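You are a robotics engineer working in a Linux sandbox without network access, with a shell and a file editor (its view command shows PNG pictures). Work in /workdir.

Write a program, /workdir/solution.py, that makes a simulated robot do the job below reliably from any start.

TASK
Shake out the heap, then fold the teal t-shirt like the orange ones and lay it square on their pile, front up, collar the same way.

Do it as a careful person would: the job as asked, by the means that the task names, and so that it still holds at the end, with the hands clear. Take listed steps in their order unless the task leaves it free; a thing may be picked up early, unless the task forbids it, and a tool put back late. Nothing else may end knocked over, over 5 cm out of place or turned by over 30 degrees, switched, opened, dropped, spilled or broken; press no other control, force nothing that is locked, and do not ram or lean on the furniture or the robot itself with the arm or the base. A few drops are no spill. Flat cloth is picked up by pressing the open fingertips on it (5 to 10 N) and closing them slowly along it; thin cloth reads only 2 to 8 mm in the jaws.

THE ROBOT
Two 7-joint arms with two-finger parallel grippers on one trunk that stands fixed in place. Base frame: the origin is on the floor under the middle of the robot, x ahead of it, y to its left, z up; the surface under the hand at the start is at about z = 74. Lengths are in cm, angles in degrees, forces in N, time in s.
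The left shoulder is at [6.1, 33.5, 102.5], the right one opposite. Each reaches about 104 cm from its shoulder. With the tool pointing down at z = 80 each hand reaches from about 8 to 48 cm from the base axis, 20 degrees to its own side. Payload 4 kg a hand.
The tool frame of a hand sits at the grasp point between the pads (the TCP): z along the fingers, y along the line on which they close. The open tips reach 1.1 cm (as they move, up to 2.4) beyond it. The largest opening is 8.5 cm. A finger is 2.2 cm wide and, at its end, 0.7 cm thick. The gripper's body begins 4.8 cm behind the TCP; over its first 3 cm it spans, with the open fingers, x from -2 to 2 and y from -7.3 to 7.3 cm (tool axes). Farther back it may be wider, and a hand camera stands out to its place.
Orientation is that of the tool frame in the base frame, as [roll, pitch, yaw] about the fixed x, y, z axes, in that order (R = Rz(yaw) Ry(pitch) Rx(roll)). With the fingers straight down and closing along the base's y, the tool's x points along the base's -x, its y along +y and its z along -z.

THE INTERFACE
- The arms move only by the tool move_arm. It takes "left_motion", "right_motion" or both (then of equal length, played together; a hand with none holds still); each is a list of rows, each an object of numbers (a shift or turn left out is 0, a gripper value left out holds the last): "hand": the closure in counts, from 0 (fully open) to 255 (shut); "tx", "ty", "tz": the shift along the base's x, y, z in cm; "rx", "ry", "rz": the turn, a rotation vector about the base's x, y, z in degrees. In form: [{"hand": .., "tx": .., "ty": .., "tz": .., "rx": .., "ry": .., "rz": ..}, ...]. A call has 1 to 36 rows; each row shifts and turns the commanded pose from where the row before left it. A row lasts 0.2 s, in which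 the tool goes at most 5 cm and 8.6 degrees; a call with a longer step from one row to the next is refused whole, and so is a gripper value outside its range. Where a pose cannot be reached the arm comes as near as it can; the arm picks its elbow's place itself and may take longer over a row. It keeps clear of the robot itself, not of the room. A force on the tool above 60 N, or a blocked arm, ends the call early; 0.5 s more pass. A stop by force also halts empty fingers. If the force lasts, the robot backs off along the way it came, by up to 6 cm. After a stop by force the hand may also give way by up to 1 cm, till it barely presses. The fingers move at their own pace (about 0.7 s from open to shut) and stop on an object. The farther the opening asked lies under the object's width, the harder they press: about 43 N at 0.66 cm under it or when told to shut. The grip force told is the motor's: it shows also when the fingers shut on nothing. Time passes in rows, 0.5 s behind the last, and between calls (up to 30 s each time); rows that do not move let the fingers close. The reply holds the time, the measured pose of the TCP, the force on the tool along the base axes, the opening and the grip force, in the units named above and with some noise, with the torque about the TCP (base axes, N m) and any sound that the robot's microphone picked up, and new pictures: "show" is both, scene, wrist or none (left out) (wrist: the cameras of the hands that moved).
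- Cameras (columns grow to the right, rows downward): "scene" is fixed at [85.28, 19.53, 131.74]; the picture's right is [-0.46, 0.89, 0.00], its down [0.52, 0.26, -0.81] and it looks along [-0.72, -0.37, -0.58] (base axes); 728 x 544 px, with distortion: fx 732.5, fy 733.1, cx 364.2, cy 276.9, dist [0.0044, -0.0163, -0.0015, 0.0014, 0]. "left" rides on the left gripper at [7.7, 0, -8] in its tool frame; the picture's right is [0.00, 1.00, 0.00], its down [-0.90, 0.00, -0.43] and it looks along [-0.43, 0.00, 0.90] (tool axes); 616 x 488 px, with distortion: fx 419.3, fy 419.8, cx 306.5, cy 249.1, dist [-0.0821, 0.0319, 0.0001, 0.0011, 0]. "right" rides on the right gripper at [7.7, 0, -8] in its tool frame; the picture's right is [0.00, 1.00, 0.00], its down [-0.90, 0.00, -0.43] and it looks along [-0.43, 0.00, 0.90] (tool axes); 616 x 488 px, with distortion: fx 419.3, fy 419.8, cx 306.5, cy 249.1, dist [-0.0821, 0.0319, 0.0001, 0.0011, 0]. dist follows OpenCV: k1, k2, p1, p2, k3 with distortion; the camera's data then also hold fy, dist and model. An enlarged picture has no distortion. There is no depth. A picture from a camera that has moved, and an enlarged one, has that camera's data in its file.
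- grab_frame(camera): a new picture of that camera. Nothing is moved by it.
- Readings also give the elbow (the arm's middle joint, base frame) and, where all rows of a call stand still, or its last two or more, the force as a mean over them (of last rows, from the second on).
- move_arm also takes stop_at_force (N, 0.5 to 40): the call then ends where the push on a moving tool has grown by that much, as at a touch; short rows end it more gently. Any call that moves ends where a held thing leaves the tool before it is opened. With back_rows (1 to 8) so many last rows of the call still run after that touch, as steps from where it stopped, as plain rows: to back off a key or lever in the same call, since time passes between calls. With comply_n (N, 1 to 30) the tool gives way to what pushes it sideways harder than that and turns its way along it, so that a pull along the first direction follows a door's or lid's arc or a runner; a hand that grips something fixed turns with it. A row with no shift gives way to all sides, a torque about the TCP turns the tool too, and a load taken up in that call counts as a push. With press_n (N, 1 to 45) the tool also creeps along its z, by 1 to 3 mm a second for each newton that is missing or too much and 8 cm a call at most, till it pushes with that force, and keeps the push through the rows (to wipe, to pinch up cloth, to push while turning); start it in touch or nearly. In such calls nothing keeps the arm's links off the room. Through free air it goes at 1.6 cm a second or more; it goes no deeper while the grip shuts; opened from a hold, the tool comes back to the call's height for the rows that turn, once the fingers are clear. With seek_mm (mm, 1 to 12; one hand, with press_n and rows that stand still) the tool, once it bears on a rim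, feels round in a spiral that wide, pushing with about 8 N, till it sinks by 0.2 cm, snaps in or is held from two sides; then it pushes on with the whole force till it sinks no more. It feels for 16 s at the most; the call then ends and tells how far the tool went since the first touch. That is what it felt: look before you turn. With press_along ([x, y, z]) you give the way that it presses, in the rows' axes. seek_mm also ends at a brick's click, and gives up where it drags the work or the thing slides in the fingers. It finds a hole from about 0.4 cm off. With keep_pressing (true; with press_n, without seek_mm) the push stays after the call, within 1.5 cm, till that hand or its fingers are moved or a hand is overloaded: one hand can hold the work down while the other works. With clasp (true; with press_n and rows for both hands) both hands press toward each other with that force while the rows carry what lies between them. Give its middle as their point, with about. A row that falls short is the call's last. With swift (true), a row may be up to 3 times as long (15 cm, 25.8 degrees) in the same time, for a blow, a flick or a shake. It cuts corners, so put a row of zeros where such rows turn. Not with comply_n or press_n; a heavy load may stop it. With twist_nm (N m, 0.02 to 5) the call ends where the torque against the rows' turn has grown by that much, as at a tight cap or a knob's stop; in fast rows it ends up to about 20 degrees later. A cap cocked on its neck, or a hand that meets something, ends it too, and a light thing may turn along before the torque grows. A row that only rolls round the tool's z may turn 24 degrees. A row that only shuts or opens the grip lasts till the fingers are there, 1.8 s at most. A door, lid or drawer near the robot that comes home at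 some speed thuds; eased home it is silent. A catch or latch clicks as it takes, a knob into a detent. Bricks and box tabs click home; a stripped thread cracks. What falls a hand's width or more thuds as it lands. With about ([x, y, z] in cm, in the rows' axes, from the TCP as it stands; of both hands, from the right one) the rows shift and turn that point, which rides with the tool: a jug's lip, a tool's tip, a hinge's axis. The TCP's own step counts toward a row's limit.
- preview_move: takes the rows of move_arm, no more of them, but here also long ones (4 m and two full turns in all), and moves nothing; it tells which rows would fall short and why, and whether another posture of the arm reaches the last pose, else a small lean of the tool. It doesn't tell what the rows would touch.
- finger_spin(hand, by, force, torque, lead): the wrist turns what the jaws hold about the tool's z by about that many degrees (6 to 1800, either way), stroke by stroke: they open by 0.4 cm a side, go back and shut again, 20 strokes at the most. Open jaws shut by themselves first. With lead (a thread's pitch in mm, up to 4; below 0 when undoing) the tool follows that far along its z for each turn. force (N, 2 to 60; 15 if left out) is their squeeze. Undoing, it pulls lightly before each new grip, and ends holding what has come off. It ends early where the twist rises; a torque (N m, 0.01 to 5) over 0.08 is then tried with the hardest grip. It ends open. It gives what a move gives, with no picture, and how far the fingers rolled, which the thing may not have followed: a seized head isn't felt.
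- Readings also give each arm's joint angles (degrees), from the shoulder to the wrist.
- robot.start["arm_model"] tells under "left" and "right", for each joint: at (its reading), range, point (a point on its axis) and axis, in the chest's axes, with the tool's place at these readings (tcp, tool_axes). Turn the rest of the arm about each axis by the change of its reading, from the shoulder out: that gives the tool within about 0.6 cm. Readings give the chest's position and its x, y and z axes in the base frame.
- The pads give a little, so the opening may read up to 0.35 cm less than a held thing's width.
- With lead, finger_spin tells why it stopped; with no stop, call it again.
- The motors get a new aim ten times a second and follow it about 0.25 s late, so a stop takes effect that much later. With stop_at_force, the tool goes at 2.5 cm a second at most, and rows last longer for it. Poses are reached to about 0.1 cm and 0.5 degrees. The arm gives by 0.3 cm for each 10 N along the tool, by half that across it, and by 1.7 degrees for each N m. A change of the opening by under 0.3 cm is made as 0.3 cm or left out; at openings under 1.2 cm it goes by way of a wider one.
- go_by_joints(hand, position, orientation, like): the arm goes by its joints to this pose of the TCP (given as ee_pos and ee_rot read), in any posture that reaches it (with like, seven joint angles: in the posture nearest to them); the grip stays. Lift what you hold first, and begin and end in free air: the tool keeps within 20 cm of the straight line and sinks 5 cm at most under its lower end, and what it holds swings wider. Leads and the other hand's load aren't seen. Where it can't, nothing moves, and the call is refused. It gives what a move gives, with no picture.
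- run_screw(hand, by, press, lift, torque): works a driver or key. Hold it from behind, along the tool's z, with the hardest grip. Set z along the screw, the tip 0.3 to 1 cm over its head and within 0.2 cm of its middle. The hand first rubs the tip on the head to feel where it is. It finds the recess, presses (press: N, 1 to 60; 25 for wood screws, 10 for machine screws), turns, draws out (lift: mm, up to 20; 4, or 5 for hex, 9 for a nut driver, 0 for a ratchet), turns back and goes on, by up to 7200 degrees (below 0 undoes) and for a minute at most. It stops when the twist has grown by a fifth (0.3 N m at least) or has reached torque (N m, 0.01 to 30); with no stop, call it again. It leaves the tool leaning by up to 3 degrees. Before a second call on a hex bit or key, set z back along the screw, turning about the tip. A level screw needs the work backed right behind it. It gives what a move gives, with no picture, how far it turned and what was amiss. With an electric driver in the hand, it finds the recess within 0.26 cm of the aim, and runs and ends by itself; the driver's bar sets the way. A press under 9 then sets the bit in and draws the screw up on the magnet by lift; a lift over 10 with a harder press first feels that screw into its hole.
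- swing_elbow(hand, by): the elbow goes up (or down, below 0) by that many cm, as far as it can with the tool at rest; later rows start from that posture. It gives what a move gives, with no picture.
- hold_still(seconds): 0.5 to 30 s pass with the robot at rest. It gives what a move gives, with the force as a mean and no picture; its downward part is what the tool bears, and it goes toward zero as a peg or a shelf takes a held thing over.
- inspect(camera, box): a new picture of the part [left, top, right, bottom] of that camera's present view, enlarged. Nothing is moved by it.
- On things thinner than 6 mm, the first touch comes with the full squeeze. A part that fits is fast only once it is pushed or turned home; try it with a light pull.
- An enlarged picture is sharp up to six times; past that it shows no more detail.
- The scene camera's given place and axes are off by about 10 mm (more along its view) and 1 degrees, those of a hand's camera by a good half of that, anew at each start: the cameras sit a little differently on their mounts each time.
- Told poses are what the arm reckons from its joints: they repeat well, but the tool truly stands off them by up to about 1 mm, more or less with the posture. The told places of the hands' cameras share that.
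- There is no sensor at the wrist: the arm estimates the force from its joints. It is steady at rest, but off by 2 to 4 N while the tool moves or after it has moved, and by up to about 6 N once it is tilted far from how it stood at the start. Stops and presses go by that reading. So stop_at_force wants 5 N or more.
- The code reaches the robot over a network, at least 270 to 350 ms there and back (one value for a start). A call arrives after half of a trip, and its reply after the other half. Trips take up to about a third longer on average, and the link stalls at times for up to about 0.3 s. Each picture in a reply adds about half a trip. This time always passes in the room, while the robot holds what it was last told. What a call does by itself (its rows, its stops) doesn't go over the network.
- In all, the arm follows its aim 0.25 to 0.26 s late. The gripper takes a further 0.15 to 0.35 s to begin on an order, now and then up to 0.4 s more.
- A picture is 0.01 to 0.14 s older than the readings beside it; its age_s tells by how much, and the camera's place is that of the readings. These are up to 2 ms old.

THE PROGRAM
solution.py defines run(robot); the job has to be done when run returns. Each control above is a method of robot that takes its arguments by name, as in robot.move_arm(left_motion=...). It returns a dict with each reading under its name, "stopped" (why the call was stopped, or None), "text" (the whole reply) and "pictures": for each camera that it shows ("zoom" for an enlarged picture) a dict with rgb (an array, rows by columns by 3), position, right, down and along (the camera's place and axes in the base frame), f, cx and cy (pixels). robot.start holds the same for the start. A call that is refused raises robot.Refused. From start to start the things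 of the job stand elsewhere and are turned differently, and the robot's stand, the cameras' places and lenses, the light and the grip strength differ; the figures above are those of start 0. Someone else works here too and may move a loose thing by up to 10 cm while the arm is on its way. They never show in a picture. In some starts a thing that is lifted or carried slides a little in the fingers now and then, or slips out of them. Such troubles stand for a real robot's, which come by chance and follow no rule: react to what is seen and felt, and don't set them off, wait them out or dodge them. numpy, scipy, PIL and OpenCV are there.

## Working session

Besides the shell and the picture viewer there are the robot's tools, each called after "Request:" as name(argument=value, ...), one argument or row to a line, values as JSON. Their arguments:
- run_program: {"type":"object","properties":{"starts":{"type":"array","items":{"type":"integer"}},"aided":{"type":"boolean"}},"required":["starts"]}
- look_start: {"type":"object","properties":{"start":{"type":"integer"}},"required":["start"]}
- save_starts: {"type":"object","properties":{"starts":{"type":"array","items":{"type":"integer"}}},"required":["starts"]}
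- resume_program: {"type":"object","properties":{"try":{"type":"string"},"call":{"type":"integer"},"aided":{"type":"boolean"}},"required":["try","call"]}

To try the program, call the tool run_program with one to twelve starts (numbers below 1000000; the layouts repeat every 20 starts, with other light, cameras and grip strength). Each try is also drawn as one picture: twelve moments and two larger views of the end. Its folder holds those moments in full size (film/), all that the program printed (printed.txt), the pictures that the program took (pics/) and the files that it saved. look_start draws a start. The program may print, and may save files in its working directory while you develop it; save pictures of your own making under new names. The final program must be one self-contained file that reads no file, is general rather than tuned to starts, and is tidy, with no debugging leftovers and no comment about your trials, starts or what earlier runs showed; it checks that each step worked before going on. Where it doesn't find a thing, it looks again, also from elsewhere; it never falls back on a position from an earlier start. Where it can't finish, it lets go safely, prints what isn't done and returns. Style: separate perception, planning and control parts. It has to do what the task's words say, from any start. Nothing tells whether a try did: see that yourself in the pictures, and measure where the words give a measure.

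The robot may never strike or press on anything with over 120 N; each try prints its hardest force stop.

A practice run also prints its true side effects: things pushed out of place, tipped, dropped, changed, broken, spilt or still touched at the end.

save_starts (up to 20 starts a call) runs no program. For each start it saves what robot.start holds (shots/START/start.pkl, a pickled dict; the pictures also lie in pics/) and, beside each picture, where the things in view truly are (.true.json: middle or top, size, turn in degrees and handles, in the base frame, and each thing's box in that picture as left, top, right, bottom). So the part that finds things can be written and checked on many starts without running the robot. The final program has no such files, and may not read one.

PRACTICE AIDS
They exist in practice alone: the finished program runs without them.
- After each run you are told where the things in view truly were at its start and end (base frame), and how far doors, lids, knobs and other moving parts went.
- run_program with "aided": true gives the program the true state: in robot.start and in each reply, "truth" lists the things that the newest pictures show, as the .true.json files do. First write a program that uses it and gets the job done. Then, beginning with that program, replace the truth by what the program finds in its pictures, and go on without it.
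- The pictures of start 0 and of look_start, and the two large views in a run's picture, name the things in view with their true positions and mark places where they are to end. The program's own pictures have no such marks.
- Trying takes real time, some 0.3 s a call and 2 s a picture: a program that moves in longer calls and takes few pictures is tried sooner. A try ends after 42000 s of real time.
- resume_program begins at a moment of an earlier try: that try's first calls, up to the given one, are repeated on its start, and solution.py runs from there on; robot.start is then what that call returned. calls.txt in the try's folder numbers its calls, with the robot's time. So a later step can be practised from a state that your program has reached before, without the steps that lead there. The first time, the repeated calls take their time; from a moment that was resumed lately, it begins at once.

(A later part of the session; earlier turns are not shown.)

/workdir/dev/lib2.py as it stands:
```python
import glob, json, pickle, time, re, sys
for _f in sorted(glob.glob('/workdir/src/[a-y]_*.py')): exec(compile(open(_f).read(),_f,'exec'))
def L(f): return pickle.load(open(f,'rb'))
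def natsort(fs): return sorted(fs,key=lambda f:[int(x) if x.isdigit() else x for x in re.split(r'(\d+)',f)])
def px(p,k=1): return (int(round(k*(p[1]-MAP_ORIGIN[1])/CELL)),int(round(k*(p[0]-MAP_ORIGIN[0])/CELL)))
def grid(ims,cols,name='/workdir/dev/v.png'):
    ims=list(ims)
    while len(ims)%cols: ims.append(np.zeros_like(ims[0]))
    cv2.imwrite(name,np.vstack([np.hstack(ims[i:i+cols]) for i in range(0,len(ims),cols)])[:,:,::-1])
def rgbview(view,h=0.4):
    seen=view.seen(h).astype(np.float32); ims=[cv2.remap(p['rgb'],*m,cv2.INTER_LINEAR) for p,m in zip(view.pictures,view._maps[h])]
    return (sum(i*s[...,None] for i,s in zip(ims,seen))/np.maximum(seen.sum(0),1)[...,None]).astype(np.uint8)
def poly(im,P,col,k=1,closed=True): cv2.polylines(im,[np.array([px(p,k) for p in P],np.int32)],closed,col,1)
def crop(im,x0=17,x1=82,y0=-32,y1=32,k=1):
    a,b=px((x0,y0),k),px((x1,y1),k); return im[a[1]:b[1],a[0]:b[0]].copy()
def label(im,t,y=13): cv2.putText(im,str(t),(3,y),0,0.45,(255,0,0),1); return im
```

```bash
cd /workdir && cat src/c_arms.py src/d_handlings.py
```

```text
# ----------------------------------------------------------------------------
# Planning: from fingertip tracks to poses of the hands
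# ----------------------------------------------------------------------------
# A waypoint is (x, y, fingertip height, heading of the closing line, wished lean x and y).
# A pose is (x, y, z of the TCP, yaw of the hand's camera, lean x and y); the lean is
# the angle by which the fingers point along x and y instead of straight down.

SHOULDERS = {side: np.array([6.0, 33.5 * OUTWARD[side], 102.5]) for side in SIDES}
UPPER_ARM, FOREARM, HAND, FINGERTIP = 42.1, 31.4, 31.0, 2.3
LIMB_RADIUS = 4.7
FULLY_OPEN, RELEASE_OPENING = 8.5, 3.0
WRIST_ROLL = (-160.0, 153.0)
LEAN_CHANGES = np.array(list(product(np.arange(-70, 71, 2.0), repeat=2)))

LOOK_POSES = {side: np.array([47, 15 * OUTWARD[side], 126, 0, 25, 0.0]) for side in SIDES}
REST_POSES = {side: np.array([44, 31 * OUTWARD[side], 124, 0, 20, 0.0]) for side in SIDES}


def waypoint(xy, height, across, lean=(0, 0)):
    return np.array([*xy, height, across, *lean], float)


def tilting(lean):
    lean = np.asarray(lean)
    return Rotation.from_rotvec(np.stack([lean[..., 1], -lean[..., 0], 0 * lean[..., 0]], axis=-1), degrees=True)


def rotation_of(pose):
    return tilting(pose[4:]) * Rotation.from_euler("xz", [180, pose[3]], degrees=True)


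def pose_of(position, angles, yaw_near):
    """The pose for a TCP reading, with its yaw taken nearest to yaw_near."""
    rotation = Rotation.from_euler("xyz", angles, degrees=True)
    fingers = rotation.apply([0, 0, 1])
    lean = np.degrees(np.arccos(np.clip(-fingers[2], -1, 1))) * unit(fingers[:2])
    yaw = heading((tilting(lean).inv() * rotation).apply([1, 0, 0]))
    return np.array([*position, yaw_near + wrap(yaw - yaw_near), *lean])


def arm_shape(side, tcp, fingers):
    """Wrist and raised elbow, both from the shoulder, for a TCP and the way its fingers point."""
    wrist = tcp - HAND * fingers - SHOULDERS[side]
    span, toward = np.linalg.norm(wrist, axis=-1, keepdims=True), unit(wrist)
    along = (span ** 2 + UPPER_ARM ** 2 - FOREARM ** 2) / (2 * span)
    raised = unit([0, 0, 1] - toward * toward[..., 2:])
    return wrist, along * toward + np.sqrt(np.maximum(UPPER_ARM ** 2 - along ** 2, 0)) * raised


def reaching(side, point, pinching):
    """The pose for a waypoint that leans as little more than wished as the arm needs, or None.

    A pinch leans about its closing line if it can, so that both fingertips touch.
    """
    leans = point[4:] + LEAN_CHANGES
    fingers = tilting(leans).apply([0, 0, -1])
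    tcp = np.array([*point[:2], TABLE_Z + point[2]]) - FINGERTIP * fingers
    wrist, elbow = arm_shape(side, tcp, fingers)
    span = np.linalg.norm(wrist, axis=1)
    bend = np.degrees(np.arccos(np.clip(np.sum(unit(wrist - elbow) * fingers, axis=1), -1, 1)))
    cost = np.sum(LEAN_CHANGES ** 2, axis=1) + 8 * pinching * (LEAN_CHANGES @ direction(point[3])) ** 2
    cost[(span > 71) | (span < 27) | (bend > 104) | (np.linalg.norm(leans, axis=1) > 70)] = np.inf
    best = cost.argmin()
    return np.array([*tcp[best], point[3], *leans[best]]) if np.isfinite(cost[best]) else None


class Arm:
    """An arm's chain of joints. It follows the tool by the least change of their angles."""

    def __init__(self, start, side):
        model, chest = start["arm_model"][side], np.array(start["chest axes"], float)
        self.zero = np.array(model["at"])
        self.pivots, self.axes = model["point"] @ chest + start["chest position"], unit(model["axis"] @ chest)
        self.tcp = model["tcp"] @ chest + start["chest position"]
        self.tool = Rotation.from_matrix((model["tool_axes"] @ chest).T).as_matrix()

    def placed(self, angles):
        """The TCP, the tool's rotation, and the joints' pivots and axes at these angles."""
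        turn, shift, pivots, axes = np.eye(3), np.zeros(3), [], []
        steps = Rotation.from_rotvec(self.axes * (angles - self.zero)[:, None], degrees=True).as_matrix()
        for pivot, axis, step in zip(self.pivots, self.axes, steps):
            pivots.append(turn @ pivot + shift)
            axes.append(turn @ axis)
            turn = turn @ step
            shift = pivots[-1] - turn @ pivot
        return turn @ self.tcp + shift, Rotation.from_matrix(turn @ self.tool), np.array(pivots), np.array(axes)

    def limb(self, angles, poses):
        """Points from the elbow to the gripper, as the tool goes through closely spaced poses."""
        angles, points = np.array(angles, float), []
        for pose in np.repeat(poses, 2, axis=0):
            tcp, tool, pivots, axes = self.placed(angles)
            error = np.r_[pose[:3] - tcp, HAND * (rotation_of(pose) * tool.inv()).as_rotvec()]
            jacobian = np.hstack([np.cross(axes, tcp - pivots), HAND * axes])
            angles += np.degrees(jacobian @ np.linalg.solve(jacobian.T @ jacobian + 4 * np.eye(6), error))
            points.append([*np.linspace(pivots[3], pivots[5], 8), *np.linspace(pivots[5], tcp, 8)[1:5]])
        return np.array(points[1::2])


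def arms_keep_clear(left, right, wall):
    """Whether two limbs keep off each other, and the right one off the wall."""
    return distance(left[:, :, None], right[:, None]).min() > 2 * LIMB_RADIUS and right[..., 1].min() > wall + LIMB_RADIUS + 1


def gripper_balls(pose, opening):
    """Balls (x, y, height above the table, radius) that cover a gripper and its camera."""
    finger = [[0, opening / 2 + 0.1, 1.4, 0.9], [0, opening / 2 + 1.0, -1.8, 1.3],
              [0, 3.9 + 0.2 * opening, -6.0, 1.7], [7.7, 3.3, -8.5, 2.2]]
    balls = np.array([*finger, *(np.array(finger) * [1, -1, 1, 1]), [7.7, 0, -8.5, 2.2], [0, 0, -11, 4.2]])
    return np.column_stack([pose[:3] + rotation_of(pose).apply(balls[:, :3]) - [0, 0, TABLE_Z], balls[:, 3]])


def passage(start, end):
    """Steps from one pair of poses to another, on which the hands go round each other."""
    end = {**start, **end}
    middle = {side: (start[side] + end[side]) / 2 for side in SIDES}
    apart = (middle["left"] - middle["right"])[:2]
    spacing = max(distance(poses["left"][:2], poses["right"][:2]) for poses in (start, end))
    widening = max(0.0, spacing + 4 - np.linalg.norm(apart)) / 2 if spacing < 45 else 0.0
    for side in SIDES:
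        middle[side][:2] += OUTWARD[side] * widening * unit(apart)
    return [middle, end]


@dataclass
class Handling:
    """One piece of work on the cloth: a track of waypoints for each hand that takes part.

    A track begins where the hand pinches. The hand opens before the last two waypoints.
    """
    name: str
    tracks: np.ndarray
    opening: float
    thickness: float = 0.4      # of the cloth at the pinch, at most
    twist: float = 10.0         # by which a hand may turn less than its track
    hanging: int = 0            # the waypoint at which the cloth is to hang free for a moment
    shake: bool = False
    onto: tuple = ()            # things that the cloth lies on or is to be laid on

    def deeper(self, depth):
        """The same with the pinches so much farther inside the cloth."""
        tracks = self.tracks.copy()
        tracks[:, :2, :2] -= depth * direction(tracks[:, 0, 3]).T[:, None]
        return replace(self, tracks=tracks)


@dataclass
class Plan:
    """A handling with a hand and its poses chosen for each track."""
    handling: Handling
    poses: dict

    def steps(self, start, stop=None):
        return [{side: poses[index] for side, poses in self.poses.items()}
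                for index in range(self.handling.tracks.shape[1])[start:stop]]

    def above(self, height):
        """The poses so high over the pinch."""
        return {side: poses[0] + [0, 0, height, 0, 0, 0] for side, poses in self.poses.items()}

    @property
    def approach(self):
        return passage(LOOK_POSES, {**REST_POSES, **self.above(13)})

    @property
    def route(self):
        """Both hands' poses from the looking poses through the work and back."""
        work = [{**REST_POSES, **step} for step in self.steps(0)]
        return [LOOK_POSES, *self.approach, *work, *passage(work[-1], LOOK_POSES)]


def keeps_clear(poses, handling, room):
    """Whether a gripper keeps off the things on the table, and pinches over the table."""
    openings = [0.5] * (len(poses) - 4) + [RELEASE_OPENING] * 3
    way = [(poses[0] + [0, 0, height, 0, 0, 0], handling.opening) for height in (0, 3, 6)]
    for start, end, opening in zip(poses, poses[1:], openings):
        way += [(pose, opening) for pose in np.linspace(start, end, 4)[1:] if pose[2] < TABLE_Z + 16]
    balls = np.array([gripper_balls(pose, opening) for pose, opening in way])
    return room.clearance(balls, handling.onto).min() > 0.3 and balls[0, [0, 4], 0].min() > room.table_edge + 0.4


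def keeps_apart(plan):
    """Whether the grippers and their cameras keep off each other all the way."""
    route = plan.route
    for start, end in zip(route, route[1:]):
        for share in np.arange(1, 6) / 5:
            left, right = (gripper_balls(start[side] + share * (end[side] - start[side]), plan.handling.opening)
                           for side in SIDES)
            if (distance(left[:, None, :3], right[:, :3]) - left[:, None, 3] - right[:, 3]).min() < 1.5:
                return False
    return True


def arms_gap(plan):
    """How near a forearm comes to the other arm, if both elbows are raised."""
    if len(plan.poses) < 2:
        return np.inf
    limbs = []
    for side, poses in plan.poses.items():
        poses = np.vstack([poses, plan.above(13)[side]])
        fingers = tilting(poses[:, 4:]).apply([0, 0, -1])
        wrist, elbow = arm_shape(side, poses[:, :3], fingers)
        limbs.append(SHOULDERS[side] + np.array([*np.linspace(elbow, wrist, 6), wrist + 8 * fingers, wrist + 16 * fingers]))
    return distance(limbs[0][:, None], limbs[1]).min()


def track_poses(side, track, handling, room):
    """Cost and poses of each way round in which a hand can follow a track freely.

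    A hand whose camera is in the way may tip that camera up.
    """
    for camera, tipping in product((-90, 90), (0, 20)):
        tipped = track + [[0, 0, 0, 0, *(tipping * direction(across + camera))] for across in track[:, 3]]
        poses = [reaching(side, point, index == 0) for index, point in enumerate(tipped)]
        if any(pose is None for pose in poses) or abs(poses[0][4:] @ direction(track[0, 3])) > 12:
            continue
        poses = np.array(poses)
        bearings = np.array([heading(pose[:3] - SHOULDERS[side]) for pose in poses])
        wished_roll = OUTWARD[side] * (track[:, 3] + camera - bearings)
        wished_roll -= 360 * round((wished_roll.min() + wished_roll.max()) / 720)
        wrist_roll = np.clip(wished_roll, *WRIST_ROLL)
        poses[:, 3] = bearings + OUTWARD[side] * wrist_roll
        twist = np.abs(wished_roll - wrist_roll).max()
        if twist <= handling.twist and keeps_clear(poses, handling, room):
            leaning = np.abs(poses[:, 4:] - track[:, 4:]).max(axis=0).sum()
            crossing = max(0.0, -(OUTWARD[side] * poses[:, 1]).min())
            yield np.abs(wrist_roll).max() / 10 + twist + leaning + crossing, poses


def plans_for(handling, room):
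    """The ways in which the hands can do a handling without meeting anything, easiest first."""
    found = []
    for sides in permutations(SIDES, len(handling.tracks)):
        if len(sides) == 2:
            apart = unit((handling.tracks[0] - handling.tracks[1])[:, :2]) * OUTWARD[sides[0]]
            if apart[:, 1].min() < -0.45:
                continue
        choices = [list(track_poses(side, track, handling, room)) for side, track in zip(sides, handling.tracks)]
        for choice in product(*choices):
            costs, poses = zip(*choice)
            plan = Plan(handling, dict(zip(sides, poses)))
            found.append((sum(costs) + 6 * max(0.0, 16 - arms_gap(plan)), plan))
    return filter(keeps_apart, (plan for _, plan in sorted(found, key=lambda item: item[0])))


# ----------------------------------------------------------------------------
# Planning: what the fingertips do with the cloth
# ----------------------------------------------------------------------------

@dataclass
class Bite:
    """How open jaws stand on an edge: their opening, and how far the outer finger is outside it."""
    opening: float
    outside: float

    @property
    def depth(self):
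        return self.opening - self.outside

    def at(self, edge, outward):
        return waypoint(edge - (self.opening / 2 - self.outside) * direction(outward), 0.0, outward)


THIN_BITE, THICK_BITE = Bite(3.6, 0.2), Bite(4.8, 0.6)
HANG_HEIGHT = 60.0
CREASES = FOLDED_SIZE[1] / 2 - np.array([0.25, 0.8])    # from the middle line, at the sleeve and at the hem
BEND = 0.6      # what a crease takes up of the cloth


@dataclass
class Fold:
    """How the fingertips turn an edge over."""
    lift: float     # by which they rise more than the flap is long
    slack: float    # by which they stop short of stretching the flap
    level: float    # height at which they let go
    sweep: float    # how far they brush the edge flat


SLEEVE_FOLD, SEAM_FOLD, HEM_FOLD = Fold(-0.2, 0.8, 2.6, 3.0), Fold(1.3, -0.3, 2.6, 2.0), Fold(-1.5, -1.8, 3.4, 3.0)


def letting_go(track, way, sweep):
    """A track with the waypoints on which the opened hand sweeps the edge flat along way, and rises."""
    return [*track, *(track[-1] + [*(sweep * way), rise, 0, 0, 0] for rise in (0.2, 12))]


def footprint(outline, pinches):
    """Balls that cover a cloth's outline and the grippers at its (edge, outward) pinches."""
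    balls = [[*point, 1.6, 0.0] for point in resample(outline, 2.5)[0]]
    for edge, outward in pinches:
        pose = np.array([*THIN_BITE.at(np.array(edge), outward)[:2], TABLE_Z + FINGERTIP, outward + 90, 0, 0])
        balls += list(gripper_balls(pose, THIN_BITE.opening)[[0, 1, 2, 4, 5, 6]])
    return np.array(balls)


def roomiest(room, balls, angles):
    """The frame near the robot in which a footprint keeps clearest of everything."""
    places = np.array(list(product(np.arange(0, 13.0), np.arange(-36, 12.0))))
    best, place = -np.inf, None
    for angle in angles:
        turned = Frame(np.zeros(2), angle).to_world(balls[:, :2])
        origins = places + [room.table_edge + 3.5 - turned[:, 0].min(), 0]
        laid = np.dstack([origins[:, None] + turned, np.broadcast_to(balls[:, 2:], (len(origins), len(balls), 2))])
        crowding = np.log(np.exp(-room.clearance(laid) / 1.5).sum(axis=1) + 0.1)
        score = -1.5 * crowding - 0.25 * np.abs(room.table_edge + places[:, 0] - 24)
        if score.max() > best:
            best, place = score.max(), Frame(origins[score.argmax()], angle)
    return place


def folding_place(room):
    """Where the open shirt is to lie, collar toward the robot, with room to fold it."""
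    pinches = [(mirrored(spot, flank), 90 * flank) for spot in (CUFF, SEAM_END) for flank in FLANKS]
    return roomiest(room, footprint(SHIRT_OUTLINE, pinches), np.arange(-12, 21, 4.0))


def turning_place(room):
    """Where the shirt can lie crosswise, halfway through a turn that is too far for one go."""
    outline = np.clip(SHIRT_OUTLINE, [0, -19], [36, 19])
    return roomiest(room, footprint(outline, [(on_top_edge(15 * flank), 180) for flank in FLANKS]), (80, 90, 100))


def draping(depth):
    """Distance still to go and height, as cloth that hangs so deep is laid down on the table."""
    return [(depth + 2, depth + 8), (depth + 0.5, depth), (depth - 8, depth - 4.5), (8, 11.5), (2, 3.5), (0, 1.0)]


HANGING = 4     # the waypoint of a lay at which the cloth hangs free


def lay_tracks(pinches, centre, turn, way, profile, slack):
    """Tracks that lift two pinched points, turn them together and lay the cloth along way."""
    pinches = np.array(pinches)
    start = pinches[:, :2].mean(axis=0)
    spread = pinches[:, :2] - start
    spread -= slack / 2 * unit(spread)
    hanging, top, first = centre - profile[0][0] * way, profile[0][1], pinches[0, 2] + 7
    course = [(start + share * (hanging - start), share * turn, first + rise * (top - first))
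              for share, rise in ((0, 0), (0.3, 0.55), (0.65, 0.9))]
    course += [(centre - ahead * way, turn, height) for ahead, height in profile]
    return [[pinch] + [waypoint(Frame(place, angle).to_world(offset), height, pinch[3] + angle)
                       for place, angle, height in course] for pinch, offset in zip(pinches, spread)]


def hang_and_trail(room, tips, thickness, onto=()):
    """Hang the cloth from a tip, shake it and trail it on the table, so that its lowest tip lies free."""
    length, bite = 52.0, THIN_BITE if thickness < 1 else THICK_BITE
    trail = np.array([[0, 1], [25, 8], [length + 3, 5], [length + 3, -5], [25, -8], [0, -1]])
    place = roomiest(room, footprint(trail, [((0, 0), 180), ((length, 0), 0)]), (30, 40, 50))
    way = -direction(place.angle)
    for tip, outward in tips:
        pinch = bite.at(tip, outward)
        across = outward + wrap(heading(way) - outward, 90)
        track = [pinch, pinch + [0, 0, 14 + thickness, 0, 0, 0], waypoint(place.origin - 38 * way, HANG_HEIGHT, across)]
        track += [waypoint(place.origin - ahead * way, height, across)
                  for ahead, height in ((length + 3, length - 4), (9, 14), (2, 2.0))]
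        yield Handling("shake out", np.array([letting_go(track, way, 1.5)]), bite.opening, thickness,
                       twist=40.0, hanging=2, shake=True, onto=onto)


def stretch_and_lay(room, ends):
    """Lift two far ends, shake the cloth between them and lay it toward the robot."""
    half, depth = distance(ends[0][0], ends[1][0]) / 2, 29.0
    shape = np.array([[0, half], [16, half - 3], [depth, 10], [depth, -10], [16, 3 - half], [0, -half]])
    later = [(mirrored(spot, flank), 45 * flank) for spot in ((9, 26), (30, 4)) for flank in FLANKS]
    place = roomiest(room, footprint(shape, [((0, half), 90), ((0, -half), -90), *later]), (-20, -10, 0, 10, 20))
    pinches = [THIN_BITE.at(tip, outward) for tip, outward in ends]
    turn = wrap(place.angle + 90 - heading(pinches[0] - pinches[1]), 90)
    profile = [(depth + 3, depth + 18)] + draping(depth)[1:]
    tracks = lay_tracks(pinches, place.origin, turn, -direction(place.angle), profile, slack=THIN_BITE.opening)
    tracks = [letting_go(track, direction(track[-1][3]), 1.5) for track in tracks]
    yield Handling("stretch", np.array(tracks), THIN_BITE.opening, 1.0, twist=40.0, hanging=HANGING, shake=True)


def lay_open(hold, place, flip):
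    """Lift the shirt by a hold and lay it open at a place, turned over or not."""
    pinches = [THIN_BITE.at(edge, hold.outward) for edge in hold.edges]
    spots = hold.spots * [1, -1 if flip else 1] - [hold.sense * THIN_BITE.depth, 0]
    ends, way = place.to_world(spots), hold.sense * direction(place.angle)
    turn = wrap(heading(ends[1] - ends[0]) - heading(hold.edges[1] - hold.edges[0]))
    depth = SHIRT_LENGTH / 2 + abs(spots[:, 0].mean() - SHIRT_LENGTH / 2)
    tracks = lay_tracks(pinches, ends.mean(axis=0), turn, way, draping(depth), slack=0.8)
    return Handling("lay open", np.array([letting_go(track, way, 1.5) for track in tracks]), THIN_BITE.opening,
                    twist=20.0, hanging=HANGING)


def fold_track(edge, crease, bite, fold):
    """The track on which an edge is pinched, lifted over a point of its crease and laid down beyond it."""
    way = unit(crease - edge)
    pinch, hinge = bite.at(edge, heading(-way)), crease - BEND * way
    flap = distance(hinge, edge) - bite.depth
    top = flap + fold.lift
    course = [(pinch[:2], 0.8), (hinge, top), (hinge + 0.6 * top * way, 0.8 * top), (hinge + (flap - fold.slack) * way, fold.level)]
    return letting_go([pinch] + [waypoint(xy, height, pinch[3]) for xy, height in course], way, fold.sweep)


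def fold_flank(frame, edges, flank, creases, inset):
    """Turn one flank, sleeve and all, over onto the shirt's back. The sleeve may be taken inside its edge."""
    tracks = []
    for (down, sideways), crease, fold, inside in zip(frame.to_local(edges), creases, (SLEEVE_FOLD, SEAM_FOLD), (inset, 0.0)):
        line = frame.to_world([[down, sideways - flank * inside], [down, flank * crease]])
        tracks.append(fold_track(*line, THIN_BITE, fold))
    return Handling("fold a flank", np.array(tracks), THIN_BITE.opening)


def fold_in_half(cloth, strip):
    """Turn the hem over onto the shoulders."""
    for half_spacing in (7.0, 7.6):
        spots = [[strip.length, strip.hem_offset + flank * half_spacing] for flank in FLANKS]
        edges = edge_points(cloth, strip.frame, spots, 0, 3.0)
        if edges is not None:
            creases = strip.frame.to_world([[FOLDED_SIZE[0], strip.hem_offset / 2 + flank * half_spacing] for flank in FLANKS])
            tracks = [fold_track(edge, crease, THICK_BITE, HEM_FOLD) for edge, crease in zip(edges, creases)]
            yield Handling("fold in half", np.array(tracks), THICK_BITE.opening, 0.9)


def carry_to_pile(cloth, packet, pile):
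    """Lift the face-down packet by its fold and drape it face up on the pile, collar end first."""
    way, depth, level = -direction(pile.frame.angle), packet.size[0] - THICK_BITE.depth, pile.height
    centre = pile.frame.origin + (depth + BEND - packet.size[0] / 2) * way
    profile = [(ahead, level + height) for ahead, height in
               ((depth + 4, depth + 7), (depth + 2, depth + 0.5), (depth - 5, depth - 3), (2, 4.2), (0, 2.0))]
    for half_spacing in (7.0, 7.6):
        spots = [[-packet.size[0] / 2, flank * half_spacing] for flank in FLANKS]
        edges = edge_points(cloth, packet.frame, spots, 180, 3.0)
        if edges is not None:
            pinches = [THICK_BITE.at(edge, packet.frame.angle + 180) for edge in edges]
            tracks = lay_tracks(pinches, centre, wrap(pile.frame.angle + 180 - packet.frame.angle), way, profile, slack=0.0)
            yield Handling("carry to the pile", np.array([letting_go(track, way, 3.5) for track in tracks]),
                           THICK_BITE.opening, 1.0, hanging=HANGING, onto=("orange",))
```

```bash
cd /workdir && cat src/e_control.py src/f_task.py dev/tail.py; sed -n 250,275p src/b_perception.py
```

```text
# ----------------------------------------------------------------------------
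# Control
# ----------------------------------------------------------------------------

BRISK, STEADY, SLOW = 4.8, 3.2, 1.3     # cm a row
ROWS_A_CALL = 36
PINCH_FORCE = 7.0
EMPTY_JAWS = 0.08
LOOK_POSTURE = [27, 5, -7, 67, 14, 86, -32]     # from here the wrists can roll far both ways


class Interrupted(Exception):
    """A move was stopped or fell short."""


class Missed(Interrupted):
    """A pinch caught nothing, or the cloth slipped out of it."""


def closure(opening):
    return round(255 * (1 - opening / FULLY_OPEN))


class Hands:
    """Moves both arms through poses and tells when that went wrong."""

    def __init__(self, robot):
        self.robot, self.state = robot, robot.start
        self.yaws = {side: 0.0 for side in SIDES}
        self.arms = {side: Arm(robot.start, side) for side in SIDES}

    def poses(self):
        return {side: pose_of(self.state[side + "_ee_pos"], self.state[side + "_ee_rot"], self.yaws[side])
                for side in SIDES}

    def take_posture(self, poses):
        """Go by the joints to poses, with the arms that are far from the looking posture."""
        for side, pose in poses.items():
            if np.abs(np.array(self.state[side + "_joint angles"]) - LOOK_POSTURE).max() > 7:
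                angles = rotation_of(pose).as_euler("xyz", degrees=True)
                self.state = self.robot.go_by_joints(hand=side, position=pose[:3].tolist(), orientation=angles.tolist(),
                                                     like=LOOK_POSTURE)

    def _course(self, legs, turn_a_row):
        """The poses of both hands after each row, for (step, cm a row) legs; the present ones first."""
        course = [self.poses()]
        for step, pace in legs:
            start, end = course[-1], {**course[-1], **step}
            changes = np.array([end[side] - start[side] for side in SIDES])
            count = max(1, np.linalg.norm(changes[:, :3], axis=1).max() / pace,
                        np.linalg.norm(changes[:, 3:], axis=1).max() / turn_a_row)
            for share in np.linspace(0, 1, int(np.ceil(count)) + 1)[1:]:
                course.append({side: start[side] + share * change for side, change in zip(SIDES, changes)})
        return course

    @staticmethod
    def _rows(course, side):
        rows = []
        for start, end in zip(course, course[1:]):
            turn = (rotation_of(end[side]) * rotation_of(start[side]).inv()).as_rotvec(degrees=True)
            rows.append(dict(zip(("tx", "ty", "tz", "rx", "ry", "rz"), map(float, [*(end[side] - start[side])[:3], *turn]))))
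        return rows

    def _play(self, rows, **options):
        self.state = self.robot.move_arm(**{side + "_motion": motion for side, motion in rows.items()}, **options)
        if reason := self.state["stopped"]:
            raise Missed(reason) if "left the tool" in reason else Interrupted(reason)

    def _grip(self, sides, opening):
        self._play({side: [{"hand": closure(opening)}] for side in sides})

    def move(self, legs, opening=None, **options):
        """Go through (step, cm a row) legs, setting the jaws on the way, and check the arrival."""
        course = self._course(legs, 8.0)
        sides = [side for side in SIDES if any(side in step for step, _ in legs)]
        while len(course) > 1:
            part, course = course[:ROWS_A_CALL + 1], course[ROWS_A_CALL:]
            rows = {side: self._rows(part, side) for side in sides}
            if opening is not None:
                rows = {side: [dict(row, hand=closure(opening)) for row in motion] for side, motion in rows.items()}
            self.yaws = {side: (part[0][side][3] + part[-1][side][3]) / 2 for side in SIDES}
            self._play(rows, **(options if len(course) < 2 else {}))
            self.yaws = {side: part[-1][side][3] for side in SIDES}
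            if max(distance(self.poses()[side][:3], part[-1][side][:3]) for side in sides) > 2.5:
                raise Interrupted("a hand fell short")

    def pictures_from(self, poses):
        """Open the hands, go to poses and take the hand cameras' pictures at rest."""
        self.move([(step, BRISK) for step in [*passage(self.poses(), poses), poses]], FULLY_OPEN, show="wrist")
        return {side: self.state["pictures"][side] for side in poses}

    def can_do(self, plan, wall):
        """Whether the arms keep clear through a plan and back, and the robot's own preview lets them through."""
        course = self._course([(step, BRISK) for step in plan.route], 8.0)
        limbs = [self.arms[side].limb(self.state[side + "_joint angles"], [step[side] for step in course]) for side in SIDES]
        if not arms_keep_clear(*limbs, wall):
            return False
        course = self._course([(step, 100.0) for step in plan.route], 100.0)
        for part in (course, course[:-2]):
            try:
                reply = self.robot.preview_move(**{side + "_motion": self._rows(part, side) for side in SIDES})
                return "fall short" not in reply["text"]
            except self.robot.Refused:
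                continue
        return False

    def _holding(self, side):
        return EMPTY_JAWS < self.state[side + "_gripper_width"] < RELEASE_OPENING - 0.5

    def _touch_down(self, sides, depth):
        rows = [{"tz": -0.5}] * round(depth / 0.5 - 0.6)
        self.state = self.robot.move_arm(**{side + "_motion": rows for side in sides}, stop_at_force=PINCH_FORCE)

    def _pinch(self, plan):
        handling = plan.handling
        legs = [(step, BRISK) for step in plan.approach] + [(plan.above(handling.thickness + 0.3), SLOW)]
        self.move(legs, handling.opening)
        if handling.thickness > 1.0:
            self._touch_down(plan.poses, handling.thickness)
        self._play({side: [{}, {}, {"hand": 255}] for side in plan.poses}, press_n=PINCH_FORCE)
        if not all(map(self._holding, plan.poses)):
            raise Missed("a pinch caught nothing")

    def _carry(self, steps):
        low = [min(pose[2] for pose in step.values()) < TABLE_Z + 12 for step in steps]
        self.move([(step, STEADY if slow else BRISK) for step, slow in zip(steps, low)])

    def _shake(self, sides):
        self._play({side: [{"tz": -12}, {"tz": 12}] * 2 + [{}] for side in sides}, swift=True)

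    def perform(self, plan):
        """Pinch, carry and let go as planned."""
        hanging = plan.handling.hanging
        self._pinch(plan)
        if hanging:
            self._carry(plan.steps(1, hanging + 1))
        if plan.handling.shake:
            self._shake(plan.poses)
        self._carry(plan.steps(hanging + 1, -2))
        self._grip(plan.poses, RELEASE_OPENING)
        self.move(list(zip(plan.steps(-2), (SLOW, BRISK))))

    def put_back(self, plan):
        """After a mishap: bring cloth that is held in the air over the place that it came from."""
        lifted = [side for side, pose in self.poses().items() if self._holding(side) and pose[2] > TABLE_Z + 14]
        if lifted:
            with suppress(Interrupted):
                self.move([(step, STEADY) for step in passage(self.poses(), plan.above(13))])

    def let_go(self):
        """Open the jaws and rise clear of everything on the table."""
        for _ in range(3):
            with suppress(Interrupted):
                self._grip(SIDES, RELEASE_OPENING + 1.5)
                risen = {side: pose + [0, 0, max(0.0, TABLE_Z + 20 - pose[2]), 0, 0, 0] for side, pose in self.poses().items()}
                return self.move([(risen, STEADY)])


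# ----------------------------------------------------------------------------
# The job
# ----------------------------------------------------------------------------

MOST_HANDLINGS = 60
MOST_LAYS = 5
FIRST_VIEW = (47, 23, 122, 0, 25, 0)
CALIBRATION_VIEWS = [(48, 20, 106, -55, 6, -8), (52, 18, 108, 50, 0, 0), (48, 20, 116, -20, 38, -14)]
OTHER_VIEWS = [(42, 16, 120, 0, 12, 0), (48, 30, 122, 0, 25, 0), (58, 20, 118, 0, 35, 0)]


class GiveUp(Exception):
    """The job can't be finished."""


def both_hands(view):
    """The left hand's pose and its mirror image for the right hand."""
    return {side: np.array(view, float) * [1, sign, 1, sign, 1, sign] for side, sign in OUTWARD.items()}


class Job:
    """Looks, chooses the next handling, has it done and looks again."""

    def __init__(self, robot):
        self.hands = Hands(robot)
        self.shots = [(side, robot.start["pictures"][side]) for side in SIDES]
        self.mounts = dict.fromkeys(SIDES, np.zeros(6))
        self.room = Room()
        self.view = self.cloth = self.pile = None
        self.handlings = 0
        self.released = []
        self.shirt_angle = self.folded_flank = 0

    # Looking

    def overhead(self, poses):
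        try:
            pictures = self.hands.pictures_from(poses)
        except Interrupted:
            self.hands.let_go()
            pictures = self.hands.pictures_from(poses)
        view = Overhead(remounted(picture, self.mounts[side]) for side, picture in pictures.items())
        self.room.update(view)
        return view

    def search(self, find, what):
        """Find something in the present view, or else from other places."""
        if self.view is None:
            self.view = self.overhead(LOOK_POSES)
            self.hands.take_posture(LOOK_POSES)
        others = iter(OTHER_VIEWS)
        while (found := find(self.view)) is None:
            other = next(others, None)
            if other is None:
                raise GiveUp(f"{what} is nowhere to be seen")
            self.view = self.overhead(both_hands(other))
        return found

    def look(self, height):
        self.cloth = self.search(lambda view: find_cloth(view, height), "the teal shirt")

    def view_of_pile(self, height=117):
        place = self.search(lambda view: self.room.things.get("orange"), "the orange pile").frame.origin
        return self.overhead({"left": np.array([max(place[0] - 3.5, 41), place[1], height, 0, 25, 0])})

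    def look_at_pile(self):
        for height in (117, 121, 114):
            self.pile = find_pile(self.view_of_pile(height))
            if self.pile:
                return
        raise GiveUp("the top of the orange pile can't be made out")

    def prepare(self):
        """Calibrate the cameras and survey the table."""
        self.hands.take_posture(both_hands(FIRST_VIEW))
        for views in (CALIBRATION_VIEWS, OTHER_VIEWS):
            for poses in [*map(both_hands, views), LOOK_POSES]:
                self.shots += self.hands.pictures_from(poses).items()
            mounts = calibrate_mounts(self.shots)
            if mounts:
                self.mounts = mounts
                break
        self.room.table_edge = self.search(find_table_edge, "the table's edge")
        self.view_of_pile()

    # Acting

    def plans(self, handlings):
        """The plans for the handlings that the arms can follow, in the handlings' order."""
        for handling in handlings:
            for plan in islice(plans_for(handling, self.room), 6):
                if self.hands.can_do(plan, self.room.wall):
                    yield plan

    def carry_out(self, plan):
        self.handlings += 1
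        self.view, self.released = None, plan.handling.tracks[:, -3, :2]
        try:
            self.hands.perform(plan)
        except Interrupted as trouble:
            print(f"{plan.handling.name}: {trouble}")
            self.hands.put_back(plan)
            self.hands.let_go()
            raise

    def step(self, options, height):
        """Look and do one of the options that the look gives; whether one was done.

        After a miss the next pinch goes a little deeper in the cloth, after a stop another plan is taken.
        """
        misses = stops = 0
        while misses + stops < 3:
            self.look(height)
            plans = self.plans(handling.deeper(0.6 * misses) for handling in options())
            plan = next(islice(plans, stops, None), None)
            if plan is None:
                return False
            try:
                self.carry_out(plan)
                return True
            except Missed:
                misses += 1
            except Interrupted:
                stops += 1
        return False

    # The options at each step; there are none unless the step before has worked

    def hangs(self):
        tips = find_tips(self.cloth, self.released)
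        yield from hang_and_trail(self.room, tips, 0.7 if self.cloth.area > 550 else 3.0)
        middle = [(self.cloth.innermost, angle) for angle in (90, 45, 0, -45)]
        yield from hang_and_trail(self.room, middle, PILE_HEIGHT + 5, onto=("orange", "warm"))

    def stretches(self):
        ends = find_ends(self.cloth)
        return stretch_and_lay(self.room, ends) if distance(ends[0][0], ends[1][0]) > 30 else []

    def face_up(self):
        return find_print(self.view, self.cloth, 0.4) is not None

    def open_lays(self):
        """The end that hung free last time is held now. A turn too far for one go is made in two."""
        fit, flip = ShirtFit.best(self.cloth), self.face_up()
        top, hem = fit.top_hold(), fit.hem_hold()
        place, aside = folding_place(self.room), turning_place(self.room)
        hem_was_held = hem and distance(hem.edges[:, None], self.released).min(axis=1).max() < 8
        ways = [(top, place, flip), (hem, place, flip)][::1 if hem_was_held else -1]
        ways += [(hold, aside, over) for over in (flip, not flip) for hold in (top, hem)]
        return (lay_open(*way) for way in ways if way[0])

    def flank_folds(self, fit, flank, creases):
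        edges = fit.flank_edges(flank)
        if fit.body_is_flat and edges is not None:
            for inset in (0.0, 1.5, 3.0, 4.5):
                yield fold_flank(fit.frame, edges, flank, creases, inset)

    def first_flank_folds(self):
        fit = ShirtFit.best(self.cloth)
        self.shirt_angle = fit.frame.angle
        for self.folded_flank in FLANKS:
            yield from self.flank_folds(fit, self.folded_flank, CREASES)

    def second_flank_folds(self):
        """This crease makes up for half of what the first one is off."""
        fit = ShirtFit.best(self.cloth, self.folded_flank)
        edge = side_edge(self.cloth, fit.frame, self.folded_flank)
        off = edge - np.interp(STATIONS, [CUFF[0], SEAM_END[0]], CREASES)
        if off.max() < 2.2 and off[:6].min() > -2.0 and off.min() > -2.8:
            yield from self.flank_folds(fit, -self.folded_flank, CREASES - np.array([off[:5].mean(), off[-2:].mean()]) / 2)

    def half_folds(self):
        strip = Strip.of(self.cloth, self.shirt_angle)
        self.shirt_angle = strip.frame.angle
        return fold_in_half(self.cloth, strip) if strip.is_even else []

    def carries(self):
        packet = Box.around(self.cloth.outline, FOLDED_HEIGHT).headed(self.shirt_angle + 180)
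        if np.abs(packet.size - FOLDED_SIZE).max() < 2.4 and self.cloth.area > 0.82 * packet.size.prod():
            self.look_at_pile()
            yield from carry_to_pile(self.cloth, packet, self.pile)

    # The steps in their order

    def ready_to_fold(self, lays):
        self.look(0.4)
        fit = ShirtFit.best(self.cloth)
        placed = abs(fit.frame.angle) < 35 and not self.face_up()
        return placed and fit.body_is_flat and fit.sleeve_reach() > (18.0 if lays < 3 else 16.5)

    def spread(self):
        """Shake the shirt out and lay it open; whether it then lies face down, ready to be folded."""
        if self.step(self.hangs, 1.0):
            self.step(self.stretches, 0.8)
        for lays in range(1, MOST_LAYS + 1):
            if not self.step(self.open_lays, 0.4):
                return False
            if self.ready_to_fold(lays):
                return True
        return False

    def fold(self):
        return (self.step(self.first_flank_folds, 0.4) and self.step(self.second_flank_folds, 0.5)
                and self.step(self.half_folds, 0.7))

    def stack(self):
        return self.step(self.carries, 1.2) and lies_square_on(self.pile, self.view_of_pile())

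    def do(self):
        self.prepare()
        while self.handlings < MOST_HANDLINGS:
            before = self.handlings
            if self.spread() and self.fold() and self.stack():
                return
            if self.handlings == before:
                raise GiveUp("no part of the shirt can be reached")
        raise GiveUp("after many attempts the shirt doesn't lie neatly folded on the pile")


def run(robot):
    job = Job(robot)
    try:
        job.do()
    except (GiveUp, Interrupted, robot.Refused) as reason:
        job.hands.let_go()
        print(f"Not done: {reason}")


# ---- development only -------------------------------------------------------
import os, pickle, time
START = int(os.getcwd().split("start")[-1]) if "start" in os.getcwd() else 0
T0 = time.time(); LIMIT = [520.0]; ACTIVE = [0.0]; SEQ = [0]; FAILS = [0]; SCENE = [True]
def _teal(state):
    for t in state.get("truth", []) or []:
        if "teal" in t["name"]: return {k: t[k] for k in t if k not in ("name", "box")}
_play = Hands._play
def play(self, rows, **options):
    n = len(next(iter(rows.values())))
    held = any(self.state[a + "_gripper_width"] < 2.5 for a in SIDES)
    if SCENE[0] and held and "show" not in options and n > 2: options["show"] = "scene"
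    try: _play(self, rows, **options)
    finally:
        s = self.state
        print(f"   t={s['time']} real={time.time()-T0:.0f} n={n} {options} {s['stopped']} |", *(f"{a[0]} {np.round(s[a+'_ee_pos'],1).tolist()} F{s[a+'_contact_force']} w{s[a+'_gripper_width']} g{s[a+'_grasp_force']} q7={s[a+'_joint angles'][6]} el{np.round(s[a+'_elbow']).astype(int).tolist()} |" for a in rows), flush=True)
        if "short" in s["text"]: print("   TEXT", [x for x in s["text"].split("\n") if "short" in x])
Hands._play = play
_perform = Hands.perform
def perform(self, plan):
    if ACTIVE[0] > LIMIT[0]: raise GiveUp("dev time limit")
    if FAILS[0] >= 4: raise GiveUp("dev: failures in a row")
    print("DO", plan.handling.name, {a: (p[0].round(1).tolist(), p[-3].round(1).tolist()) for a, p in plan.poses.items()}, flush=True)
    self.last_plan = (plan.handling.name, plan.poses); t = self.state["time"]; FAILS[0] += 1
    try: _perform(self, plan); FAILS[0] = 0
    finally: ACTIVE[0] += self.state["time"] - t
Hands.perform = perform
_can = Hands.can_do
def can(self, plan, wall):
    ok = _can(self, plan, wall)
    if not ok: print("   preview refuses", plan.handling.name, {a: p[0].round().tolist() for a, p in plan.poses.items()})
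    return ok
Hands.can_do = can
_overhead = Job.overhead
def overhead(self, poses):
    view = _overhead(self, poses); SEQ[0] += 1
    pickle.dump(dict(pictures=view.pictures, truth=self.hands.state.get("truth"), plan=getattr(self.hands, "last_plan", None), edge=self.room.table_edge, mounts=self.mounts,
                     things={k: (b.frame.origin, b.frame.angle, b.size, b.height) for k, b in self.room.things.items()}), open(f"look{SEQ[0]:02d}.pkl", "wb"))
    print("LOOK", SEQ[0], "t", self.hands.state["time"], "active", round(ACTIVE[0]), _teal(self.hands.state), flush=True)
    return view
Job.overhead = overhead
_step = Job.step
def step(self, options, height):
    name = getattr(options, "__name__", "?")
    def told():
        try:
            if name in ("open_lays", "first_flank_folds", "second_flank_folds"):
                fit = ShirtFit.best(self.cloth, self.folded_flank if name[0] == "s" else 0)
                print(f"   fit sc{fit.score:.0f} at", fit.frame.origin.round(1), f"a{fit.frame.angle:.1f} body {np.mean(fit.gaps[ON_BODY & fit.unfolded] < 1.4):.2f} extra {fit.outside:.0f} up {self.face_up()}")
                if name[0] != "o": print("   edges", *(side_edge(self.cloth, fit.frame, f).round(1) for f in FLANKS))
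            if name == "half_folds":
                st = Strip.of(self.cloth, self.shirt_angle); print("   strip", st.frame.origin.round(1), round(st.frame.angle, 1), f"len {st.length:.1f} off {st.collar_offset:.1f} hem {st.hem_offset:.1f}", st.widths.round(1))
            if name == "carries":
                b = Box.around(self.cloth.outline).headed(self.shirt_angle + 180); print("   packet", b.frame.origin.round(1), round(b.frame.angle, 1), b.size.round(1), f"fill {self.cloth.area / b.size.prod():.2f}")
        except Exception as e: print("   told failed", repr(e))
        return options()
    done = _step(self, told, height); print("STEP", name, done, flush=True)
    return done
Job.step = step
_run = run
def run(robot):
    try: _run(robot)
    finally: print(" " * 3000)
_lso = lies_square_on
def lies_square_on(pile, view):
    ok = _lso(pile, view); c = find_cloth(view, 6.8); sh = c and folded_shirt(view, c, 6.8)
    if sh:
        P = pile.frame.to_local(c.outline)
        print("FINAL", ok, f"turn {wrap(sh.frame.angle - pile.frame.angle):.1f} size", sh.size.round(1), "over", (np.array([P.max(0), -P.min(0)]) - pile.size / 2).round(1).ravel(), f"fill {c.area / sh.size.prod():.2f} out {sticking_out(c, sh):.1f}")
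    else: print("FINAL", ok, "no print")
    return ok
        """The smallest box round points, headed along its length."""
        centre, size, angle = cv2.minAreaRect(np.float32(points))
        return cls(Frame(np.array(centre), angle + 90 * (size[1] > size[0])), np.array(sorted(size)[::-1]), height)

    def headed(self, angle):
        """The same box with the side that is nearest to a heading as its length."""
        quarters = round(wrap(angle - self.frame.angle) / 90)
        return Box(Frame(self.frame.origin, wrap(self.frame.angle + 90 * quarters)), np.roll(self.size, quarters), self.height)

    @property
    def corners(self):
        return self.frame.to_world(rectangle(*self.size))

    def gap(self, xy, height=0.0):
        """Distance of points from the box; below zero inside it."""
        level = np.abs(self.frame.to_local(xy)) - self.size / 2
        beyond = np.dstack(np.broadcast_arrays(level[..., 0], level[..., 1], height - self.height))
        gaps = np.linalg.norm(np.maximum(beyond, 0), axis=-1) + np.minimum(beyond.max(axis=-1), 0)
        return gaps.reshape(level.shape[:-1])


TUB_SIZE, TUB_HEIGHT = np.array([32.0, 20.0]), 8.5


def find_tub(view):
    """The tub, from the straight parts of its bright rim; None if no rim is found."""
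```

```bash
cd /workdir && cat dev/t_zoom.py dev/looks.py dev/pics.py dev/build.sh dev/xb.sh dev/x1.py; ls runs | tail -20; ls runs/021_start106 | head -40
```

```text
"""usage: t_zoom.py RUN start:look ... : raw wrist picture cropped round the teal shirt"""
exec(open('/workdir/dev/lib2.py').read())
ims=[]; S=int(__import__('os').environ.get('S',380)); COLS=int(__import__('os').environ.get('C',4))
for a in sys.argv[2:]:
    s,n=a.split(':'); d=L(f'/workdir/runs/{sys.argv[1]}_start{s}/look{int(n):02d}.pkl'); p=d['pictures'][0]
    m=cv2.morphologyEx(np.uint8(Overhead._classify(p)['teal']),cv2.MORPH_OPEN,np.ones((5,5),np.uint8)); ys,xs=np.nonzero(m); c=((xs.min()+xs.max())/2,(ys.min()+ys.max())/2); r=int(max(np.ptp(xs),np.ptp(ys))+30)
    im=cv2.resize(cv2.getRectSubPix(p['rgb'],(r,r),c),(S,S),interpolation=cv2.INTER_CUBIC)
    t=[t for t in d['truth'] or [] if 'teal' in t['name']]
    ims.append(label(im,f"{a} top {t[0]['top_z'] if t else ''}"))
grid(ims,COLS)
"""usage: looks.py RUN start[:first-last] ... : overhead of each look with the plan that followed it"""
exec(open('/workdir/dev/lib2.py').read())
run=sys.argv[1]; ims=[]; K=float(__import__('os').environ.get('K',0.8)); COLS=int(__import__('os').environ.get('C',5))
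for a in sys.argv[2:]:
    s,_,r=a.partition(':'); fs=natsort(glob.glob(f'/workdir/runs/{run}_start{s}/look*.pkl')); D=[L(f) for f in fs]
    lo,hi=(int(x) for x in r.split('-')) if r else (2,99)
    for i,d in enumerate(D):
        if not lo<=i+1<=hi: continue
        im=rgbview(Overhead(d['pictures']))
        nx=D[i+1]['plan'] if i+1<len(D) else None
        if nx:
            for side,p in nx[1].items():
                u=direction(p[0,3]+90)*2.1; poly(im,[p[0,:2]-u,p[0,:2]+u],(255,0,255) if side=='left' else (255,255,0),closed=False)
        if d['plan']:
            for side,p in d['plan'][1].items(): cv2.circle(im,px(p[-3,:2]),3,(255,255,255),1)
        t=[t for t in d['truth'] or [] if 'teal' in t['name']]
        im=cv2.resize(crop(im,17,85,-36,36),None,fx=K,fy=K,interpolation=cv2.INTER_AREA)
        ims.append(label(im,f"s{s} #{i+1} {d['plan'][0] if d['plan'] else ''} {t[0].get('lies_open') if t else ''}"))
grid(ims,COLS)
"""usage: pics.py RUN_start pattern cols scale"""
import sys,glob,cv2,numpy as np
fs=sorted(glob.glob(f'/workdir/runs/{sys.argv[1]}/pics/{sys.argv[2]}.png')); C=int(sys.argv[3]); K=float(sys.argv[4])
fs=[f for f in fs if not (f.endswith('right.png') and f.replace('right','left') in fs)][int(sys.argv[5]) if len(sys.argv)>5 else 0:]
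ims=[cv2.putText(cv2.resize(cv2.imread(f),(int(616*K),int(488*K)),interpolation=cv2.INTER_AREA),f.split('/')[-1],(3,14),0,0.5,(0,0,255),1) for f in fs]
while len(ims)%C: ims.append(ims[0]*0)
cv2.imwrite('/workdir/dev/v.png',np.vstack([np.hstack(ims[i:i+C]) for i in range(0,len(ims),C)]))
#!/bin/bash
# usage: build.sh [dev]
cd /workdir
if [ "$1" = dev ]; then cat src/[a-y]_*.py dev/tail.py dev/variant.py > solution.py; else cat src/[a-y]_*.py > solution.py; fi
python -m py_compile solution.py && wc -l solution.py
#!/bin/bash
cd /workdir; cat src/[a-y]_*.py dev/tail.py dev/xbase.py $1 > solution.py; echo '
def run(robot):
    try: experiment(robot)
    finally: print(" " * 3000)' >> solution.py; python -m py_compile solution.py
_pf = Hands.perform
def staged(self, plan):
    if "flank" in plan.handling.name: return _pf(self, plan)
    def g():
        self.robot.grab_frame(camera="left"); r = self.robot.inspect(camera="scene", box=self.box)
    self.box = [200, 120, 520, 360] if "half" in plan.handling.name else [330, 120, 728, 420]
    self._pinch(plan); g()
    n = plan.handling.hanging or 2
    self._carry(plan.steps(1, n + 1)); g()
    self._carry(plan.steps(n + 1, -2)); g()
    self._grip(plan.poses, RELEASE_OPENING)
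    a, b = plan.steps(-2)
    self.move([(a, SLOW)]); g()
    self.move([(b, BRISK)])
def experiment(robot):
    SCENE[0] = False
    Hands.perform = staged
    job = xjob(robot, "015", 7)
    job.fold() and job.stack()
014_start2
014_start7
014_start9
015_start1
015_start13
015_start2
015_start3
015_start4
015_start5
016_start2
017_start2
018_start2
019_start2
020_start2
021_start106
021_start108
021_start110
021_start111
021_start112
021_start114
calls.txt
film
film.png
look01.pkl
look02.pkl
look03.pkl
look04.pkl
look05.pkl
look06.pkl
look07.pkl
look08.pkl
look09.pkl
look10.pkl
look11.pkl
look12.pkl
look13.pkl
look14.pkl
pics
printed.txt
solution.py
```

```bash
cd /workdir && python dev/t_zoom.py 021 106:14 108:18 110:15 111:15 112:12 114:13 114:24 106:1
```

```text
(no output)
```

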